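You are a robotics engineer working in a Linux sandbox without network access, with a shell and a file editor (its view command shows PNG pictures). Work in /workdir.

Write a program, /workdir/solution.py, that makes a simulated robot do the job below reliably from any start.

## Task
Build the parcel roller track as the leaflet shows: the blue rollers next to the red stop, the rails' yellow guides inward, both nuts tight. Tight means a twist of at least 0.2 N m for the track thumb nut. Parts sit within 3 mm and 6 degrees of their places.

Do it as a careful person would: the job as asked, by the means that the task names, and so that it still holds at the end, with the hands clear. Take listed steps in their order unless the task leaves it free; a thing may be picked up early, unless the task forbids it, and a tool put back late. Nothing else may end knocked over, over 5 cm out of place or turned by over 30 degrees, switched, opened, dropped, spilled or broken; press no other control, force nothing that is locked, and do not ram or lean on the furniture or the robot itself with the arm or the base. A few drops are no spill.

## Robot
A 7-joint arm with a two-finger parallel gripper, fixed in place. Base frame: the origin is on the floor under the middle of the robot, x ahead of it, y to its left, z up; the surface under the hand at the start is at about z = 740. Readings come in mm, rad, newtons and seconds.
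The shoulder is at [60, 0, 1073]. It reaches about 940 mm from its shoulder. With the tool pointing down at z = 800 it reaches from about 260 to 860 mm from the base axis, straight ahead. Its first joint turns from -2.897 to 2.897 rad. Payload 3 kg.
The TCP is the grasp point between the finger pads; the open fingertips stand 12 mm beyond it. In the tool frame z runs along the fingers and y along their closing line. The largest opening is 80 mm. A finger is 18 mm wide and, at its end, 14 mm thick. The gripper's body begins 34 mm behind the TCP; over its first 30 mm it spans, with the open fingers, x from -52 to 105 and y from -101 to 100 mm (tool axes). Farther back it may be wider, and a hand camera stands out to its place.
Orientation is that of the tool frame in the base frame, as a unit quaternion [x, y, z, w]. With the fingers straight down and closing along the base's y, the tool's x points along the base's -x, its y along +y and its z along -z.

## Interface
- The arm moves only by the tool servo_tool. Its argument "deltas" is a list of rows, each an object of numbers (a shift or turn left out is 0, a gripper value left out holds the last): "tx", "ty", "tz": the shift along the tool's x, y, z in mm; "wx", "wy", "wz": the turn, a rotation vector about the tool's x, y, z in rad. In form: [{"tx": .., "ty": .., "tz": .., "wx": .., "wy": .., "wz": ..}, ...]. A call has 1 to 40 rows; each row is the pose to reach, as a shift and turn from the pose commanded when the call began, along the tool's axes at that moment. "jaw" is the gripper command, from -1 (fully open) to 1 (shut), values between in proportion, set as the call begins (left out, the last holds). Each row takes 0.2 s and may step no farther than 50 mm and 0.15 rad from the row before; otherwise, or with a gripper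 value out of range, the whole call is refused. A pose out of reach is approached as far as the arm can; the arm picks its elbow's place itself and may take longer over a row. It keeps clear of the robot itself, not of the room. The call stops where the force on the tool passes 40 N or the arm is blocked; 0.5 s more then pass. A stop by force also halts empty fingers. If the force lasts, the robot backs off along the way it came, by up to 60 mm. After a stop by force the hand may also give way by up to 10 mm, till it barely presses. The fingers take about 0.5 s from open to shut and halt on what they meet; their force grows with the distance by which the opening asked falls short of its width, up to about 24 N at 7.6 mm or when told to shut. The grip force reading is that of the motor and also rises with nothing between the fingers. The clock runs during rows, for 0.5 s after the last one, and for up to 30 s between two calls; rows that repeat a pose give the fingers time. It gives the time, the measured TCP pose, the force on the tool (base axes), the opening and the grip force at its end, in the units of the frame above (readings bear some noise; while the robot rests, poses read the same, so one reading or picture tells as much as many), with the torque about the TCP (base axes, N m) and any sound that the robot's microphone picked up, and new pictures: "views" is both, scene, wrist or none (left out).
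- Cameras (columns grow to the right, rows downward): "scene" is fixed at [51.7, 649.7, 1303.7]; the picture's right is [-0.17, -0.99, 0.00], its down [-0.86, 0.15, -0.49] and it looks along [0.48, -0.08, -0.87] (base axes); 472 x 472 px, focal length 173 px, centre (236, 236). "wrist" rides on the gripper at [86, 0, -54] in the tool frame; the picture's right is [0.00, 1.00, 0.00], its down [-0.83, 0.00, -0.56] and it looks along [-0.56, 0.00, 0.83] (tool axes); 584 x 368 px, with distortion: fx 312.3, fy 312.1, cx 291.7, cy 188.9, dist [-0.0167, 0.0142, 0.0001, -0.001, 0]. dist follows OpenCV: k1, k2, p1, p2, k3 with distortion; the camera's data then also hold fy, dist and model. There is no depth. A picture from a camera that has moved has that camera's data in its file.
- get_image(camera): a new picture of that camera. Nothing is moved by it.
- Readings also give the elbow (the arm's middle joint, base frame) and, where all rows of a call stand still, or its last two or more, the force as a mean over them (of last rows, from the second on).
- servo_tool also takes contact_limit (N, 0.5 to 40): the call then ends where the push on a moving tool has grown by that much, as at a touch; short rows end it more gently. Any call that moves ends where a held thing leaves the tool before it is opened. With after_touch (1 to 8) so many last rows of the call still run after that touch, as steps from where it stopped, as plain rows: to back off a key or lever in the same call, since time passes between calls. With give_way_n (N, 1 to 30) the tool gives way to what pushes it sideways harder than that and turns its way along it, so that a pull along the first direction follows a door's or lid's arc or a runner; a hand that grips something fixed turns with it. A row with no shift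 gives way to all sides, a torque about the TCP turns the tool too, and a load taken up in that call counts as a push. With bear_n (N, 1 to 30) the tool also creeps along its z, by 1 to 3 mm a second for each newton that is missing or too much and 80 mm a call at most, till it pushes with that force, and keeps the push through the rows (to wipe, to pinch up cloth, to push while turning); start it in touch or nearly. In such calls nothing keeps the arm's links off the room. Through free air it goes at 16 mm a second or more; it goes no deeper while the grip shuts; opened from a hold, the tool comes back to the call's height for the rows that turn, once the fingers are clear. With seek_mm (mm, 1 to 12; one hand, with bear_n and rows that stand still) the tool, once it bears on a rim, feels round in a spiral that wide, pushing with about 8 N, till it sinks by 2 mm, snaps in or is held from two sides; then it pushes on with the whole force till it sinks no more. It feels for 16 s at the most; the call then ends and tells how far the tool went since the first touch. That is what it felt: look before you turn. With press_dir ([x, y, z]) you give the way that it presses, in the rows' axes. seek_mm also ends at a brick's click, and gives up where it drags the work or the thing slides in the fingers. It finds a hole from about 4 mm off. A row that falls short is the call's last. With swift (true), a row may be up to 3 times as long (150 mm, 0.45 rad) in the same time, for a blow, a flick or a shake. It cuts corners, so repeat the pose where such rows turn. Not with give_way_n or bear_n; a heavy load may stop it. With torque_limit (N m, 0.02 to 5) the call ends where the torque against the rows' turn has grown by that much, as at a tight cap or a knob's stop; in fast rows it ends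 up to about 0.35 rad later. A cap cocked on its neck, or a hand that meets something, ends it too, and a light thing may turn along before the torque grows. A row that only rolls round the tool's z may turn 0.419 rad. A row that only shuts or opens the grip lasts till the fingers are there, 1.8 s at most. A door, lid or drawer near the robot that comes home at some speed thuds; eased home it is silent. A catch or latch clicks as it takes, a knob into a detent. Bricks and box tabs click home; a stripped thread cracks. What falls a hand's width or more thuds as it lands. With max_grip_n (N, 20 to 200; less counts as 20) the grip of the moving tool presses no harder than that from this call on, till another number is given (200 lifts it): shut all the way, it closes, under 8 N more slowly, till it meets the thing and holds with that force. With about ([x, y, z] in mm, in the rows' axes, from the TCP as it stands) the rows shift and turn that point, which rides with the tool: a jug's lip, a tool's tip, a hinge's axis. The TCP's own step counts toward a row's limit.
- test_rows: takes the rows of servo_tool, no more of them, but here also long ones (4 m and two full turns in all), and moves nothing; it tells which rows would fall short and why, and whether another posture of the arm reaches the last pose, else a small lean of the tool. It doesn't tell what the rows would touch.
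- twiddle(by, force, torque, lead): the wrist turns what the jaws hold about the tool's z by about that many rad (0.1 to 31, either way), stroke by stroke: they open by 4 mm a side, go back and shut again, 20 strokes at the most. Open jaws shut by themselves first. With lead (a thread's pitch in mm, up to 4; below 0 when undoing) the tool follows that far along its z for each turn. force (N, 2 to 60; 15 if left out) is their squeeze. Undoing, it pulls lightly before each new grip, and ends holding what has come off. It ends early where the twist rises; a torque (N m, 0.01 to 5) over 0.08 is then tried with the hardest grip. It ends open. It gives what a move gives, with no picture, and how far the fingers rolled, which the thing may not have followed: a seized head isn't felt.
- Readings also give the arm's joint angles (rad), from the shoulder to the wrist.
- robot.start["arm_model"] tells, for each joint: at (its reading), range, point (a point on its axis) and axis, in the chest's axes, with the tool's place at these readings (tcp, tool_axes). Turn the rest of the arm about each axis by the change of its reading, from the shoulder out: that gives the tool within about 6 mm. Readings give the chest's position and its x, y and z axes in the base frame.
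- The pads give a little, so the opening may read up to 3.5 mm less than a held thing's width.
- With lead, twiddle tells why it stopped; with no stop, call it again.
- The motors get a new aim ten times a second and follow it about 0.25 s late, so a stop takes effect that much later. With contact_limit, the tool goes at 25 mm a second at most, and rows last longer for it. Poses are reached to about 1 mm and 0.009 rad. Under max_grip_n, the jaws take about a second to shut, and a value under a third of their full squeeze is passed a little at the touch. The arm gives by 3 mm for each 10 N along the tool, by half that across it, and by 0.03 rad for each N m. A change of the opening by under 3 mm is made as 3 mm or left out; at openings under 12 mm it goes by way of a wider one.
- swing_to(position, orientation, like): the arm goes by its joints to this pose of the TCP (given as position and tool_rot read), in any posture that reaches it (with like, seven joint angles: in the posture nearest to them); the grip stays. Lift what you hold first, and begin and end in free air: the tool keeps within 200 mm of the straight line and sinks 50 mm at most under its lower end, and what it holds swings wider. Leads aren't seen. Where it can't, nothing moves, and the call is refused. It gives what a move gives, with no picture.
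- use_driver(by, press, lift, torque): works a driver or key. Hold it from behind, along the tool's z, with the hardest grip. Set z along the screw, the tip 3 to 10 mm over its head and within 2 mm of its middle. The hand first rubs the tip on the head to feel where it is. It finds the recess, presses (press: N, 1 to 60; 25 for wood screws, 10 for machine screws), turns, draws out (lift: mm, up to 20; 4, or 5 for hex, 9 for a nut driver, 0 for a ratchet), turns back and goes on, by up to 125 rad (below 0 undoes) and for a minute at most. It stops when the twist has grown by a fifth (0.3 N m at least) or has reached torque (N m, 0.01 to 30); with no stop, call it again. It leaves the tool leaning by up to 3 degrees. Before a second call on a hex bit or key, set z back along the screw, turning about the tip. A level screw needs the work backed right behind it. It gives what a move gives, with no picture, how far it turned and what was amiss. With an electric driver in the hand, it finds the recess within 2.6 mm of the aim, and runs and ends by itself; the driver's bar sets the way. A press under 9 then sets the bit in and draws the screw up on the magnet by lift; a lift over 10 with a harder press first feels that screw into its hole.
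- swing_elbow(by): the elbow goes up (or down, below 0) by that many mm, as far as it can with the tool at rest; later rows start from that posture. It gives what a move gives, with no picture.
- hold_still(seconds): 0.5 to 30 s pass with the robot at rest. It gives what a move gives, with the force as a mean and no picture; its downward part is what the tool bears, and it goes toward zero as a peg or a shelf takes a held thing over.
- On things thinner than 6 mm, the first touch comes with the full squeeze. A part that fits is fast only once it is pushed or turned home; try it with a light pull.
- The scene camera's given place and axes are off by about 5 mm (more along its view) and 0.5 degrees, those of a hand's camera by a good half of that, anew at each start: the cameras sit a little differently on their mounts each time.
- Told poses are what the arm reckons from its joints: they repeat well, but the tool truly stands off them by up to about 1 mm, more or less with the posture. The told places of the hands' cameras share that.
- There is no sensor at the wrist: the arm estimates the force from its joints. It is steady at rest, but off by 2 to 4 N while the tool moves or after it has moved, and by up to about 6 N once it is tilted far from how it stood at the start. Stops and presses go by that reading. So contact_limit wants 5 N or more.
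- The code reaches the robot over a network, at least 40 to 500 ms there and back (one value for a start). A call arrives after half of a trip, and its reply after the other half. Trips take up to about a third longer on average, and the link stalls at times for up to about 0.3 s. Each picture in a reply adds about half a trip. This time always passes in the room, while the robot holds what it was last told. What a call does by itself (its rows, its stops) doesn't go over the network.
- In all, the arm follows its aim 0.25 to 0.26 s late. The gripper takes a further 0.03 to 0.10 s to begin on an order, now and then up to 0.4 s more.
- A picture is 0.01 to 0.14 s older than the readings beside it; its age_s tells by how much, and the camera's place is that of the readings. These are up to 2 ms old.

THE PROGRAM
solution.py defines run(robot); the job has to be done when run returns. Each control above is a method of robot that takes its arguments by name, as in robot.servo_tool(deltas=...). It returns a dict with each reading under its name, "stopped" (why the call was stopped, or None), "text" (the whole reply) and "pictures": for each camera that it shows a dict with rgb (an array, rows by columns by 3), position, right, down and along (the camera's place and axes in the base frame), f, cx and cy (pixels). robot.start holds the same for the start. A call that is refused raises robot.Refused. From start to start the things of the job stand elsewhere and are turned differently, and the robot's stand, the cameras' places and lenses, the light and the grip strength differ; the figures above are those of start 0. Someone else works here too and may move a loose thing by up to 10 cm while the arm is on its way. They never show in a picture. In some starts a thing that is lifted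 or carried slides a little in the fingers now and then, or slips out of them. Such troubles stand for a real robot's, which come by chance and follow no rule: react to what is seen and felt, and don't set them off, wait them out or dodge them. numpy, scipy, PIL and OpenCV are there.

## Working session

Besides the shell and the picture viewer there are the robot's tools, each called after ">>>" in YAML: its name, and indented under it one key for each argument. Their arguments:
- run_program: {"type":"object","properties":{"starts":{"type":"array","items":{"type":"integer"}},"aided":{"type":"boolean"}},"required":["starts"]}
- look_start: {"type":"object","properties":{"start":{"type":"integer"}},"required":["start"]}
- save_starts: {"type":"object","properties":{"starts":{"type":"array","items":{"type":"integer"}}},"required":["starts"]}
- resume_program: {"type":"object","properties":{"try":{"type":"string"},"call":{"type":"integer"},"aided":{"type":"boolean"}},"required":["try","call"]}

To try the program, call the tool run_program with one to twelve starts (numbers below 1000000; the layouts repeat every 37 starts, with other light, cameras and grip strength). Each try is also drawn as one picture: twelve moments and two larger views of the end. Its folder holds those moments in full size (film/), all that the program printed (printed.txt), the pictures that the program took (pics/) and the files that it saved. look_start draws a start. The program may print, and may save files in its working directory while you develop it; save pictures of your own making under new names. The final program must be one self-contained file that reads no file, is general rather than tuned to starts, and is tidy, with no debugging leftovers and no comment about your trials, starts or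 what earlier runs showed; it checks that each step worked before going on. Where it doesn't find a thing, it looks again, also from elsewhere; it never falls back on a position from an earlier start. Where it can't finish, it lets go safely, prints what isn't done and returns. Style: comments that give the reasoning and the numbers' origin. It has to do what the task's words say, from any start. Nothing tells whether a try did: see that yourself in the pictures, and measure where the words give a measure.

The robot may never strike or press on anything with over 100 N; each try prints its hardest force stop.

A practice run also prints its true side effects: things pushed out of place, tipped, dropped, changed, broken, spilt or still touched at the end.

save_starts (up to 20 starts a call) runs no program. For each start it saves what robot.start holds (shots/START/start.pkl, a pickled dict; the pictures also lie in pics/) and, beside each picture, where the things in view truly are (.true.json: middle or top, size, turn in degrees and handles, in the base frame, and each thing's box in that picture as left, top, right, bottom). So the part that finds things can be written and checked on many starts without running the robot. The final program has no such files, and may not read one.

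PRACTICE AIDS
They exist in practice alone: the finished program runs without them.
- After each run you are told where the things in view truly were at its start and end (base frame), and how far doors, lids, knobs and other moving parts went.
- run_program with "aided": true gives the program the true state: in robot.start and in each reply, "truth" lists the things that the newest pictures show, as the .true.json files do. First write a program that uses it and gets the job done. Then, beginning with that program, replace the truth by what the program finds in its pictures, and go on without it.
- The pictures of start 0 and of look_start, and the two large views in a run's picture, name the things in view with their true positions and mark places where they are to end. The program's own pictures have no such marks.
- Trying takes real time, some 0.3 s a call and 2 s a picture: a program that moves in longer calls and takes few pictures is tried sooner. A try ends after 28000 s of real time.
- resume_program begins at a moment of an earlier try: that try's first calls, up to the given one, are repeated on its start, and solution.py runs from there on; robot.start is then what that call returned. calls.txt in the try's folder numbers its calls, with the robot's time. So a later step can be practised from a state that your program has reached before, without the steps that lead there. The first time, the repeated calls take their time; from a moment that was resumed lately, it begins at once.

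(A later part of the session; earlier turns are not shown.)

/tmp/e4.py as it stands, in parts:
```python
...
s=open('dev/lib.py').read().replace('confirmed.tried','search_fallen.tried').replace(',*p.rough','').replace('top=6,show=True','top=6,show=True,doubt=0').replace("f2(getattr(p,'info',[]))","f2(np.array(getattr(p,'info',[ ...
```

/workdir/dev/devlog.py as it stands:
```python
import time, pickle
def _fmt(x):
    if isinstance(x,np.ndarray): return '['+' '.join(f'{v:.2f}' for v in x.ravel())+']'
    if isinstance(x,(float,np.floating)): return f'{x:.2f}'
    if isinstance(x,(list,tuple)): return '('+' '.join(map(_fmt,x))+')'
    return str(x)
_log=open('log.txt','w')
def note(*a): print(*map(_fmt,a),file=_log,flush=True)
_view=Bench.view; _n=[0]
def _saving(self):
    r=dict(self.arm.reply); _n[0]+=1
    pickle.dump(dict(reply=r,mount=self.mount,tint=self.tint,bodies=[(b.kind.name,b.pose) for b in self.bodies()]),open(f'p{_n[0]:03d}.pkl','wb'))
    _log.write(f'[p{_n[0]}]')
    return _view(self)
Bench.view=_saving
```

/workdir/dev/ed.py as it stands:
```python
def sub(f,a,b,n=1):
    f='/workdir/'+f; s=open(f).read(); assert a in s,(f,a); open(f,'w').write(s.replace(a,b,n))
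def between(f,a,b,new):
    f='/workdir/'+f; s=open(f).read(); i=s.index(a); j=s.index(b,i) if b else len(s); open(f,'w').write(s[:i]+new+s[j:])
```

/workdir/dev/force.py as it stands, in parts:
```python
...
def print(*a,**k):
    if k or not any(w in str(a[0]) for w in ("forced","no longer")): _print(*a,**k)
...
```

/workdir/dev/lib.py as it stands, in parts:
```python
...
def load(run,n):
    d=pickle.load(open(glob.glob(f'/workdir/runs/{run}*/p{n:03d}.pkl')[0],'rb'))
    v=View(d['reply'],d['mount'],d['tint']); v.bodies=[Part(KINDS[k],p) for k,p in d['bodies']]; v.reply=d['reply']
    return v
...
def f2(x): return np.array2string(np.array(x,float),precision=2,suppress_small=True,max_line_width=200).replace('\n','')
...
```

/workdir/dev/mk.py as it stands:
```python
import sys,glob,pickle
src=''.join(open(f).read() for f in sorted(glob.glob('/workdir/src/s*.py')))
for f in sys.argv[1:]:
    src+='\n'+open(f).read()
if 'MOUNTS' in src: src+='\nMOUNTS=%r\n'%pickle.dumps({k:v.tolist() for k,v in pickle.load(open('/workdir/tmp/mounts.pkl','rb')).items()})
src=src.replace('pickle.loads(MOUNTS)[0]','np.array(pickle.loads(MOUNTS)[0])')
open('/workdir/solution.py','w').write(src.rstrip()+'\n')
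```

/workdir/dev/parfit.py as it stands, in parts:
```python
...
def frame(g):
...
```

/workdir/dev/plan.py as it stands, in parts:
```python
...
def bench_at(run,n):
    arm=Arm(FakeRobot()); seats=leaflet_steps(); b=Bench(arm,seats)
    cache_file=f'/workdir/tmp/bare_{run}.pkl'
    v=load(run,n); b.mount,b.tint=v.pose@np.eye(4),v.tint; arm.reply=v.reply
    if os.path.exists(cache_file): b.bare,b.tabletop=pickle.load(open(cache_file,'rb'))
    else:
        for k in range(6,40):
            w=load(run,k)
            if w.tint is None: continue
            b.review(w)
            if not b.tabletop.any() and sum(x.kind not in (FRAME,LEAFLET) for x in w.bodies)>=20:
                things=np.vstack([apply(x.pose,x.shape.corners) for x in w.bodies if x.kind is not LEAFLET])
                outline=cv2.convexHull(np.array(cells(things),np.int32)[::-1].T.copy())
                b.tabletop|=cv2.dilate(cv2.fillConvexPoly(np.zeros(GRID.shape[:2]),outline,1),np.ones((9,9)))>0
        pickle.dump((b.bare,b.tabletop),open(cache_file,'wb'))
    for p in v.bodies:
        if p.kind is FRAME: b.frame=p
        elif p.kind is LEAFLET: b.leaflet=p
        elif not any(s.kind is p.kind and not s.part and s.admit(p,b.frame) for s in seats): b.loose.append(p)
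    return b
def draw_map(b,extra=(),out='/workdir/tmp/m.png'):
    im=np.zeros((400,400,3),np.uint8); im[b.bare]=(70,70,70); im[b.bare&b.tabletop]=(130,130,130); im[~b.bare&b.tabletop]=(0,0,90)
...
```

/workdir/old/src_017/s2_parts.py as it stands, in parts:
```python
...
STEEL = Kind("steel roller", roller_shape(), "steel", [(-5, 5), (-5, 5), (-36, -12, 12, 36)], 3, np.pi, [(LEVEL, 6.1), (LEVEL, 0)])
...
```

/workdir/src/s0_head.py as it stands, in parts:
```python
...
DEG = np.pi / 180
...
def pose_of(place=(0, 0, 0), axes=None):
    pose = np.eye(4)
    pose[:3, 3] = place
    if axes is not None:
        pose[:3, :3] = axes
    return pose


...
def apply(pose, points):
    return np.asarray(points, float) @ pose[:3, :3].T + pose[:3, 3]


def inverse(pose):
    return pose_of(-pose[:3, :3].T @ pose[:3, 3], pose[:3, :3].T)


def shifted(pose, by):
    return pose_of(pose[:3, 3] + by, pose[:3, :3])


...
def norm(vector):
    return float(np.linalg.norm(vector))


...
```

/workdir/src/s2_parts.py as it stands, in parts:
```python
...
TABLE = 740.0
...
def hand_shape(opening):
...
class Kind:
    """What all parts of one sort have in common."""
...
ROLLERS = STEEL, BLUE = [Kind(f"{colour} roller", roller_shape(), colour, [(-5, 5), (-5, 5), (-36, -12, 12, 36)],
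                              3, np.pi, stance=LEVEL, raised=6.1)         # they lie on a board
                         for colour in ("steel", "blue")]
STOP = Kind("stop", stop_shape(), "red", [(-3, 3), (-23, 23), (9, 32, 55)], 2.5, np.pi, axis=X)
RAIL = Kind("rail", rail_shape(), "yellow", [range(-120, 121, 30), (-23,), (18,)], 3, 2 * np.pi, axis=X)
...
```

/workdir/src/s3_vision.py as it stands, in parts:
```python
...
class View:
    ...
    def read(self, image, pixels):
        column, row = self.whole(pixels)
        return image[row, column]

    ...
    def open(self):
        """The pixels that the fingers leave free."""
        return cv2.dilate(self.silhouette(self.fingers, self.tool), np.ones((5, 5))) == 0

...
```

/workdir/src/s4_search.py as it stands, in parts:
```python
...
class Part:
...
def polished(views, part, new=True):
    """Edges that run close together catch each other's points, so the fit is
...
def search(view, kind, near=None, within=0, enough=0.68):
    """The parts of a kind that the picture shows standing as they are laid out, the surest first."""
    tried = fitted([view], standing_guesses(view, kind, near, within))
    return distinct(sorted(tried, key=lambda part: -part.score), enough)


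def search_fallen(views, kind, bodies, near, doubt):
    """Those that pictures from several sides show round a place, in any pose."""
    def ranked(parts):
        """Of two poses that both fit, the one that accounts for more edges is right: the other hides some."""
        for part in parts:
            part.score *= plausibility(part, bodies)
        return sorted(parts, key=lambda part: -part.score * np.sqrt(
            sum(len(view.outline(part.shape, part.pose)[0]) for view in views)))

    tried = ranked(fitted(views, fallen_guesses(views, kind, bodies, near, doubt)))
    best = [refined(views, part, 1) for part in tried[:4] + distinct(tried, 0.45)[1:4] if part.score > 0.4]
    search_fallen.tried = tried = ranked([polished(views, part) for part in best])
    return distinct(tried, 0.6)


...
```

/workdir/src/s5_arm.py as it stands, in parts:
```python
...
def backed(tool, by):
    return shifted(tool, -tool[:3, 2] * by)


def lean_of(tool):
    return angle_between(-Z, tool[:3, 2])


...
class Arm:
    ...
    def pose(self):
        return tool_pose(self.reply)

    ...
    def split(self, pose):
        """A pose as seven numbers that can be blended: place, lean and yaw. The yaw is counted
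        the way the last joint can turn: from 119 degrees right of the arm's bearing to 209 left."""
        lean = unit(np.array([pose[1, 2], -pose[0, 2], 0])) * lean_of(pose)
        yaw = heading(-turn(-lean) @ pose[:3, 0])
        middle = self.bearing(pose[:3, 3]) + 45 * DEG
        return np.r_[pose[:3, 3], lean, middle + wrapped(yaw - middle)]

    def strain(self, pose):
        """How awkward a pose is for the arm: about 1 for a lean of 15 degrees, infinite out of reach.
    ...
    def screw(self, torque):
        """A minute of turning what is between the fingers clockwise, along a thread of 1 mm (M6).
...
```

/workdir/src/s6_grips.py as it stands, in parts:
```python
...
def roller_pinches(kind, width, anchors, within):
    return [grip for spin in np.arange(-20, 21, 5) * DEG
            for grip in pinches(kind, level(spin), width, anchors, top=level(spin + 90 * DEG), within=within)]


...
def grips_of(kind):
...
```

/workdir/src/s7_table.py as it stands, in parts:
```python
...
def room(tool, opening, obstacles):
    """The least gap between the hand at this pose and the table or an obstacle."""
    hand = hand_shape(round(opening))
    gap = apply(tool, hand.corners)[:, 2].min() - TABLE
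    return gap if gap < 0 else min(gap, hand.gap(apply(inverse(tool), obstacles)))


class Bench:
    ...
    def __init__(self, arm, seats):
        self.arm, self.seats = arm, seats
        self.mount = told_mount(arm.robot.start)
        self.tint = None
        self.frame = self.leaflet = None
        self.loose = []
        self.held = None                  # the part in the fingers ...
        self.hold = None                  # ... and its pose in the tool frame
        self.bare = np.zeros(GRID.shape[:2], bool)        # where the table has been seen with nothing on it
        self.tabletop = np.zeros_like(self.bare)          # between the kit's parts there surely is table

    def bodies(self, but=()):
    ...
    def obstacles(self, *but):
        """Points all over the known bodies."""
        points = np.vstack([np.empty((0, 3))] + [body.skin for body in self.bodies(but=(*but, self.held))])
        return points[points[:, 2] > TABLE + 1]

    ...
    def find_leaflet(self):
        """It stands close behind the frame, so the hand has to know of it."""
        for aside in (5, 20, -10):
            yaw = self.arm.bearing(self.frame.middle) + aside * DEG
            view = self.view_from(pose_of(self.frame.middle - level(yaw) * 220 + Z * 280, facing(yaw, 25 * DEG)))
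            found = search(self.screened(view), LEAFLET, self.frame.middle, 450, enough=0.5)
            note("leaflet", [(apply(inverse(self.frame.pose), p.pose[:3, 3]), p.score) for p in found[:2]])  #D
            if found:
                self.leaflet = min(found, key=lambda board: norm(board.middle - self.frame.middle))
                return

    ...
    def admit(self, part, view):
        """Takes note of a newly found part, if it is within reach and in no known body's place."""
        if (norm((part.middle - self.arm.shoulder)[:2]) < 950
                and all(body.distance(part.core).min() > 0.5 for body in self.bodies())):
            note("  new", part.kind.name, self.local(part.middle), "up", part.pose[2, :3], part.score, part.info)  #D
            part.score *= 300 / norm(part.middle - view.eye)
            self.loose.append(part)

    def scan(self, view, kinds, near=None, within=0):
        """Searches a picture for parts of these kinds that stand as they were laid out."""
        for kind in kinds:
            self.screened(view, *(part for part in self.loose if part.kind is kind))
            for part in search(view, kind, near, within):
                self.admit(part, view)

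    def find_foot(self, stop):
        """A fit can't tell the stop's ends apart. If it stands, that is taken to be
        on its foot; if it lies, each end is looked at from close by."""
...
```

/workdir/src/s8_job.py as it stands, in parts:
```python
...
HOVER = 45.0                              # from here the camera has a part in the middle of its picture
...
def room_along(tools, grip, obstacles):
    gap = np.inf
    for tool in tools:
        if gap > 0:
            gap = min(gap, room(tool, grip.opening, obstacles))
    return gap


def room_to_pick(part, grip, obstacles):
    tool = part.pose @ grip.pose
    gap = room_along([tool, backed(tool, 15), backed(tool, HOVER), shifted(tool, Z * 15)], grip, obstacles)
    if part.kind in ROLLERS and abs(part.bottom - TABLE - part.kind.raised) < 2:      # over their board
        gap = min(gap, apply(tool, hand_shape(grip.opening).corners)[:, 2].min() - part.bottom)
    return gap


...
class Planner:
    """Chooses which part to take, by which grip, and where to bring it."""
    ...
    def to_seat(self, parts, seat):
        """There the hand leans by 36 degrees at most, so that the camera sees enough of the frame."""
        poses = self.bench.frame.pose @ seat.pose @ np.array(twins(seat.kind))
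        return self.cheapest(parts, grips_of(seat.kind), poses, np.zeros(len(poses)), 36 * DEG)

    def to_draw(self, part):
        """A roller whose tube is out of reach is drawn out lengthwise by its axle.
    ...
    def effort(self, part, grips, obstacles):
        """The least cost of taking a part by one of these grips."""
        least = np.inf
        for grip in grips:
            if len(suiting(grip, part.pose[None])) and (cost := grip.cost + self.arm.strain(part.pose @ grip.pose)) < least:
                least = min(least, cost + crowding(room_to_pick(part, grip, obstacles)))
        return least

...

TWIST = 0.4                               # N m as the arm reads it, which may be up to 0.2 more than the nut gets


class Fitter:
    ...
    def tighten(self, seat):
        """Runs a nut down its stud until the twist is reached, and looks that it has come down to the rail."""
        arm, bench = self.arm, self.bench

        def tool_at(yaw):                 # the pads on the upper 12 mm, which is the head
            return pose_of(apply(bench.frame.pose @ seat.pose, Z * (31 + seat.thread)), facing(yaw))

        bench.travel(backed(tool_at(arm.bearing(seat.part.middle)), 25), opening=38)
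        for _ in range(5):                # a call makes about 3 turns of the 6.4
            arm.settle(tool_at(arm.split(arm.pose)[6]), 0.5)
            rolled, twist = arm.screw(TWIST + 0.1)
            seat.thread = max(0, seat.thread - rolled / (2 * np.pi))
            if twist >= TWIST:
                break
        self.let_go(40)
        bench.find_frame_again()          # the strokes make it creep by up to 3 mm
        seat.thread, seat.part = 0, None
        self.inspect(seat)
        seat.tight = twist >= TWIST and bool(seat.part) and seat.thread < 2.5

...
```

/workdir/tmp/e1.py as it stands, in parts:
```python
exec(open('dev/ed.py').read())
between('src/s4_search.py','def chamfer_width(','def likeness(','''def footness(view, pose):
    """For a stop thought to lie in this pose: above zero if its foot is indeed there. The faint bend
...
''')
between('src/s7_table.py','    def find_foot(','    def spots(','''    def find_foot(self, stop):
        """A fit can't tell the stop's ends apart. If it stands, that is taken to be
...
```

```bash
cd /workdir; for f in runs/029_*/log.txt; do echo -n "${f:9:7}: "; grep -h "twiddle\|^far nut\|^near nut\|off seat" $f | sed -n '/^far nut/,$p' | sed -E 's/.*twiddle ([0-9.-]+) ([0-9]+) (.*at about ([0-9.]+).*|.*(asked) for.*|.*)/\1:\4\5/; s/ nut .*//; s/.*off seat \[.* (.*)\] .*/(\1)/' | tr '\n' ' '; echo; done; grep "leaflet" runs/029_start67/log.txt | cut -c1-200
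cat > tmp/t8.py <<'E'
exec(open('/workdir/dev/plan.py').read())
b=bench_at('029_start48',48); pl=Planner(b.arm,b)
note=lambda *a: print(*[f2(x) if isinstance(x,np.ndarray) else x for x in a])
p=[x for x in b.loose if x.kind is STEEL][0]; ob=b.obstacles(p); print(b.frame.pose[2,3],p.middle,pl.effort(p,grips_of(STEEL),ob))
for way in (-38,38): print(pl.effort(Part(STEEL,p.pose@pose_of(Z*way)),grips_of(STEEL),ob))
R=[(b.arm.strain(p.pose@g.pose),room_to_pick(p,g,ob),lean_of(p.pose@g.pose)/DEG) for g in roller_pinches(STEEL, 5.8, [((0, 0, z), 4, 0) for z in (-61.5, 61.5)], 25)]
print(f2(sorted(r for r in R if r[0]<99)[:8]))
E
python tmp/t8.py
```

```text
start36: far (5.88) 17.63: 18.85: 1.47:0.37 13.79: 6.34:0.38 (-0.34) 1.97:0.35 3.04:0.27 2.69:0.48 (-0.63) near (5.94) 17.98: 18.85: 1.48:0.47 (0.44) 
start48: far (6.16) 17.63: 15.71: 6.35:asked (-0.37) near (5.98) 17.98: 15.71: 4.75:asked (0.05) 
start53: far (5.83) 17.80: 15.71: 4.82:asked (-0.42) near (6.05) 18.15: 15.71: 4.10:0.47 (-0.48) 
start54: far (6.22) 17.80: 18.85: 1.47:0.40 (-0.34) near (5.65) 18.15: 15.13: 4.17:0.39 3.42:0.42 (-0.26) 
start58: far (6.00) 17.80: 15.71: 4.55:asked (-0.34) near (6.06) 18.15: 15.71: 5.41:asked (-0.42) 
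start66: far (6.09) 17.80: 18.68: 1.48:0.36 9.62:0.38 16.93: (0.42) 2.15:0.44 (0.62) near (6.67) 18.15: 18.68: 3.21:0.34 4.10:0.41 (-0.36) 
start67: far (6.02) 17.63: 18.85: 1.48:asked (0.64) near (5.95) 17.98: 18.85: 1.22:0.32 4.76:asked (-0.35) 
start68: far (6.18) 17.63: 15.71: 8.06:asked (-0.31) near (6.13) 17.98: 15.71: 4.54:0.41 (-0.10) 
start69: far (6.14) 17.80: 15.71: 6.18:asked (0.08) near (6.19) 18.15: 18.68: 1.48:asked (0.00) 
start70: far (6.05) 17.63: 15.71: 4.99:0.46 (0.26) near (6.26) 18.15: 15.53: 4.94:asked (0.18) 
start72: far (6.32) 17.63: 18.85: 3.21:0.38 15.36: 3.19:0.47 (0.39) near (5.86) 17.98: 18.85: 1.48:0.41 (-0.03) 
start85: far (6.13) 17.63: 15.71: 6.79:0.34 3.86:0.41 (0.09) near (6.17) 17.98: 15.71: 5.58:0.39 16.23: 4.99:0.45 (3.01) 2.51:0.32 18.15: 6.53:0.43 (0.96) 
[p6]leaflet ()
[p7]leaflet (([-118.78 148.46 5.11] 0.60))
741.1646287508582 [212.14677102 863.65163922 759.1       ] inf
inf
inf
[[ 2.68  0.82 22.27] [ 3.07  1.51 20.59] [ 3.12  0.17 24.81] [ 3.16  0.82 22.27] [ 3.7   1.51 20.59] [ 3.9   0.17 24.81] [ 4.1  -4.17 27.99] [ 4.52  1.71 21.09]]
```

```bash
cd /workdir; cat > tmp/t8.py <<'E'
exec(open('/workdir/dev/plan.py').read())
for run in ('029_start48','029_start85'):
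    b=bench_at(run,48); pl=Planner(b.arm,b)
    p=[x for x in b.loose if x.kind is STEEL][0]; ob=b.obstacles(p); print(p.middle,[ (f2(x.middle),f2(x.pose[:3,2])) for x in b.loose if x.kind in ROLLERS])
    gs=roller_pinches(STEEL,26,[((0,0,z),past,0) for z in (-36,-28,28,36) for past in (6,4,2)],55)
    for way in (-38,38):
        q=Part(STEEL,p.pose@pose_of(Z*way))
        if norm(q.middle-b.arm.shoulder)>norm(p.middle-b.arm.shoulder): continue
        R=[(b.arm.strain(t),room_to_pick(q,g,ob),room(t,g.opening,ob),lean_of(t)/DEG,np.arcsin(t[2,1])/DEG,apply(g.pose,Z*7)[2]) for g in gs for t in [q.pose@g.pose] if b.arm.strain(t)<9 and t[0,0]*0+1]
        R=np.array(sorted(R,key=lambda r:-r[1])); print(np.round(R[:16:2],1))
E
python tmp/t8.py
```

```text
[212.14677102 863.65163922 759.1       ] [('[ 83.89 676.55 759.1 ]', '[ 0.82 -0.57  0.  ]'), ('[212.15 863.65 759.1 ]', '[ 0.82 -0.57  0.  ]'), ('[181.11 816.57 759.1 ]', '[ 0.82 -0.57  0.  ]')]
[[  3.8   1.7   7.8  18.   15.   36.5]
 [  3.7   1.    2.6  21.1 -15.   28.8]
 [  4.9   0.7   5.3  20.   20.   28. ]
 [  4.    0.7   6.8  20.   20.   36. ]
 [  3.3   0.4   0.4  18.  -15.   36.5]
 [  5.1   0.3   6.4  24.8  15.   37. ]
 [  2.5  -0.    6.1  20.6 -20.   28.3]
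 [  2.2  -0.    6.1  20.6 -20.   36.3]]
[211.19034339 860.67407889 759.1       ] [('[ 83.35 676.51 759.1 ]', '[ 0.82 -0.57  0.  ]'), ('[211.19 860.67 759.1 ]', '[ 0.82 -0.57  0.  ]'), ('[179.26 814.62 759.1 ]', '[ 0.82 -0.57  0.  ]')]
[[  3.8   2.4   8.5  15.8  15.   36.3]
 [  3.9   1.7   7.8  18.   15.   28.5]
 [  3.1   1.7   7.8  18.   15.   36.5]
 [  3.1   1.    1.6  21.1 -15.   28.8]
 [  4.1   0.7   6.8  20.   20.   28. ]
 [  3.4   0.7   6.8  20.   20.   36. ]
 [  5.1   0.3   6.4  24.8  15.   29. ]
 [  2.7  -0.    6.1  20.6  20.   28.3]]
```

```bash
cd /workdir; python - <<'E'
exec(open('/workdir/dev/ed.py').read())
sub('src/s8_job.py','''    gap = room_along([tool, backed(tool, 15), backed(tool, HOVER), shifted(tool, Z * 15)], grip, obstacles)
    if part.kind in ROLLERS and abs(part.bottom - TABLE - part.kind.raised) < 2:      # over their board
        gap = min(gap, apply(tool, hand_shape(grip.opening).corners)[:, 2].min() - part.bottom)
    return gap
''','''    return room_along([tool, backed(tool, 15), backed(tool, HOVER), shifted(tool, Z * 15)], grip, obstacles)
''')
sub('src/s7_table.py','''        points = np.vstack([np.empty((0, 3))] + [body.skin for body in self.bodies(but=(*but, self.held))])
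''','''        points = np.vstack([self.board] + [body.skin for body in self.bodies(but=(*but, self.held))])
''')
sub('src/s7_table.py','''        self.loose = []
''','''        self.loose = []
        self.board = np.empty((0, 3))     # points on the board under the rollers
''')
sub('src/s7_table.py','''            for part in search(view, kind, near, within):
                self.admit(part, view)
''','''            for part in search(view, kind, near, within):
                self.admit(part, view)
                if kind in ROLLERS and part in self.loose:
                    self.board = np.vstack([self.board, apply(part.pose, BOARD)])
''')
sub('src/s2_parts.py','''STOP = Kind(''','''BOARD = np.mgrid[-45:46:5, -13:-12, -52:53:4].reshape(3, -1).T            # the piece of it under one roller
STOP = Kind(''')
sub('src/s8_job.py','''        for _ in range(5):                # a call makes about 3 turns of the 6.4
''','''        for enough in TWISTS:
''')
sub('src/s8_job.py','arm.screw(TWIST + 0.1)','arm.screw(0.5)')
sub('src/s8_job.py','if twist >= TWIST:','if twist >= enough:')
sub('src/s8_job.py','seat.tight = twist >= TWIST and','seat.tight = twist >= enough and')
sub('src/s8_job.py','''TWIST = 0.4                               # N m as the arm reads it, which may be up to 0.2 more than the nut gets
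''','''# The twist, in N m, that counts as tight after each minute of turning; the 6.4 turns take three. The arm
# may read up to 0.2 more than the nut gets, but weak fingers slip a little before it reads 0.4.
TWISTS = (0.4, 0.4, 0.4, 0.4, 0.4, 0.36, 0.33, 0.3)
''')
sub('dev/plan.py','''    return b
''','''    for k in range(8,30):
        rs=[x for x in load(run,k).bodies if x.kind in ROLLERS]
        if len(rs)==5: b.board=np.vstack([apply(x.pose,BOARD) for x in rs]); break
    return b
''')
E
grep -h "leaflet (" runs/02[3-9]*/log.txt | sed -E 's/.*leaflet \(\(\[([^]]*)\] ([0-9.]+)\).*/\2/' | sort | tr '\n' ' '
cat > tmp/t8.py <<'E'
exec(open('/workdir/dev/plan.py').read())
note=lambda *a: print(*[f2(x) if isinstance(x,np.ndarray) else x for x in a]) if 'plan' in a[0] else 0
for run in ('029_start48','029_start85','029_start54','029_start58','029_start53'):
    n=int(re.findall(r'\[p(\d+)\]',open(f'runs/{run}/log.txt').read().split('\nsteel roller at -100')[0])[-1])
    b=bench_at(run,n); pl=Planner(b.arm,b); print(run,len(b.board))
    p=[x for x in b.loose if x.kind is STEEL]; p.sort(key=lambda x:-norm(x.middle)); p=p[:1]; seat=[s for s in b.seats if s.name=='steel roller at -100'][0]
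    b.loose=[x for x in b.loose if x.kind is not STEEL]+p
    if not pl.to_seat(p,seat):
        plan=pl.to_draw(p[0]); p[0].pose=plan[2]; pl.to_seat(p,seat)
E
python tmp/t8.py
```

```text
0.60 0.69 0.71 0.73 0.73 0.73 0.74 0.74 0.74 0.74 0.74 0.75 0.75 0.76 0.76 0.76 0.77 0.77 0.77 0.78 0.78 0.78 0.78 0.78 0.79 0.79 0.79 0.79 0.79 0.79 0.80 0.80 0.80 0.80 0.80 0.80 0.81 0.81 0.81 0.81 0.81 0.81 0.81 0.89 [p6]leaflet () 029_start48 2565
  plan cost 14.31 [-310.89   16.19   17.94] -> [-275.5    30.03   17.94] width 5.8 leans [21, 21] yaws [66, 68] room 3.1963724338337443 7.607023360300673 4
  plan cost 8.33 [-275.5    30.03   17.94] -> [-100.    0.   37.] width 26 leans [21, 5] yaws [68, -36] room 2.2432448836711596 12.0 4
029_start85 2565
  plan cost 13.23 [-308.75   14.36   18.72] -> [-273.47   28.46   18.72] width 5.8 leans [21, 21] yaws [66, 68] room 3.1617236634142496 7.607023360300673 6
  plan cost 7.79 [-273.47   28.46   18.72] -> [-100.    0.   37.] width 26 leans [21, 5] yaws [68, -36] room 2.314588313718218 12.0 6
029_start54 2565
  plan cost 14.05 [-255.66  144.47   18.7 ] -> [-100.    0.   37.] width 26 leans [18, 11] yaws [62, -19] room 1.8923851672654335 12.0 8
029_start58 2565
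  plan cost 12.46 [-260.29  139.7    18.79] -> [-100.    0.   37.] width 26 leans [22, 20] yaws [53, 158] room 1.7916358120359064 12.0 10
029_start53 2565
  plan cost 11.02 [-280.78  160.76   18.8 ] -> [-100.    0.   37.] width 26 leans [16, 5] yaws [58, -11] room 1.0977101998365697 12.0 12
```

```bash
cd /workdir; python - <<'E'
exec(open('/workdir/dev/ed.py').read())
sub('src/s7_table.py','for aside in (5, 20, -10):','for aside in (5, 20, -10, 35, -25):')
sub('src/s4_search.py','''    search_fallen.tried = tried = ranked([polished(views, part) for part in best])
''','''    tried = ranked([polished(views, part) for part in best])
    search_fallen.tried = tried  #D
''')
E
cat > dev/final.py <<'E'
import glob
src=''.join(open(f).read() for f in sorted(glob.glob('/workdir/src/s*.py')))
open('/workdir/solution.py','w').write('\n'.join(l for l in src.rstrip().split('\n') if not l.endswith('#D'))+'\n')
E
python dev/final.py; python -m pyflakes solution.py 2>&1 | head; wc solution.py; awk 'length>125' solution.py | wc -l; python dev/mk.py dev/devlog.py; (timeout 550 python dev/mock.py 1 2>&1 | tail -3)
```

```text
python3.13: No module named pyflakes
  2023  13136 101903 solution.py
1
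Stopping: no block is to be found
Not done: block at 100 in the near wall; steel roller at 0; steel roller at -50; steel roller at -100; blue roller at 50; blue roller at 100; red stop; far rail; near rail; far nut; near nut
mock end 679 s 220 calls 157 real; seated 10 of 20
```

```bash
cd /workdir; grep -m3 "survey" tmp/mock/log.txt | cut -c1-200; python - <<'E'
import pickle,collections
d=pickle.load(open('/workdir/runs/017_start2/p020.pkl','rb')); print(collections.Counter(k for k,p in d['bodies']))
E
grep -n "gone\|DROP\|TROUBLE" tmp/mock/log.txt | head -5 | cut -c1-200;  (timeout 550 python dev/mock.py 0 2>&1 | tail -3)
```

```text
[p17][p18][p19][p20][p21][p22][p23][p24][p25][p26][p27][p28][p29][p30][p31]survey Counter({'block': 9, 'steel roller': 3, 'nut': 2, 'blue roller': 2, 'rail': 2, 'stop': 1})
[p59][p60][p61][p62][p63][p64][p65][p66][p67][p68][p69][p70][p71][p72][p73][p74][p75][p76][p77][p78][p79][p80][p81][p82]survey Counter({'steel roller': 3, 'nut': 2, 'blue roller': 2, 'rail': 2, 'stop'
Counter({'block': 10, 'steel roller': 3, 'nut': 2, 'blue roller': 2, 'rail': 2, 'frame': 1, 'leaflet': 1, 'stop': 1})
The track is built and both nuts are tight.
mock end 442 s 271 calls 99 real; seated 20 of 20
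```

```bash
cd /workdir; (timeout 550 python dev/mock.py 1 2>&1 | tail -1); grep "new block" tmp/mock/log.txt | sed 's/.*new block//' | cut -c1-70; cat > tmp/t9.py <<'E'
exec(open('/workdir/dev/lib.py').read())
d=pickle.load(open('/workdir/runs/017_start2/p020.pkl','rb')); fr=d['bodies'][0][1]
for k,p in d['bodies']:
    if k in('block','stop','nut'): print(k,f2(apply(inverse(fr),p[:3,3])),f2(p[2,:3]))
E
python tmp/t9.py
```

```text
mock end 679 s 220 calls 127 real; seated 10 of 20
 [200.42 -20.19 11.19] up [0.00 0.00 1.00] 0.88 ((0.88 1.00 0.00 1.00)
 [129.01 -177.80 11.19] up [0.00 0.00 1.00] 0.92 ((0.92 1.00 0.00 1.00
 [210.48 -160.02 11.19] up [0.00 0.00 1.00] 0.91 ((0.91 1.00 0.00 1.00
 [200.75 -195.04 11.19] up [0.00 0.00 1.00] 0.90 ((0.90 1.00 0.00 1.00
 [348.40 -144.70 11.19] up [0.00 0.00 1.00] 0.90 ((0.90 1.00 0.00 1.00
 [118.75 -244.71 11.19] up [0.00 0.00 1.00] 0.88 ((0.88 1.00 0.00 1.00
 [237.25 -199.65 11.19] up [0.00 0.00 1.00] 0.85 ((0.85 1.00 0.00 1.00
 [188.57 -233.58 11.19] up [0.00 0.00 1.00] 0.80 ((0.80 1.00 0.00 1.00
 [235.30 -60.94 11.19] up [0.00 0.00 1.00] 0.93 ((0.93 1.00 0.00 1.00)
block [-0. 64. 20.] [0. 0. 1.]
block [200.5  -20.17  -0.3 ] [0. 0. 1.]
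nut [212.44  24.4   -0.3 ] [0. 0. 1.]
nut [349.66 -63.85  -0.3 ] [0. 0. 1.]
block [ 118.9  -244.72   -0.3 ] [0. 0. 1.]
block [ 237.24 -199.71   -0.3 ] [0. 0. 1.]
block [ 129.18 -177.91   -0.3 ] [0. 0. 1.]
block [ 200.75 -195.09   -0.3 ] [0. 0. 1.]
block [ 210.55 -160.14   -0.3 ] [0. 0. 1.]
block [ 188.68 -233.57   -0.3 ] [0. 0. 1.]
block [ 348.26 -144.86   -0.3 ] [0. 0. 1.]
stop [ 244.67 -107.48   -0.3 ] [0. 0. 1.]
block [235.46 -60.77  -0.3 ] [0. 0. 1.]
```

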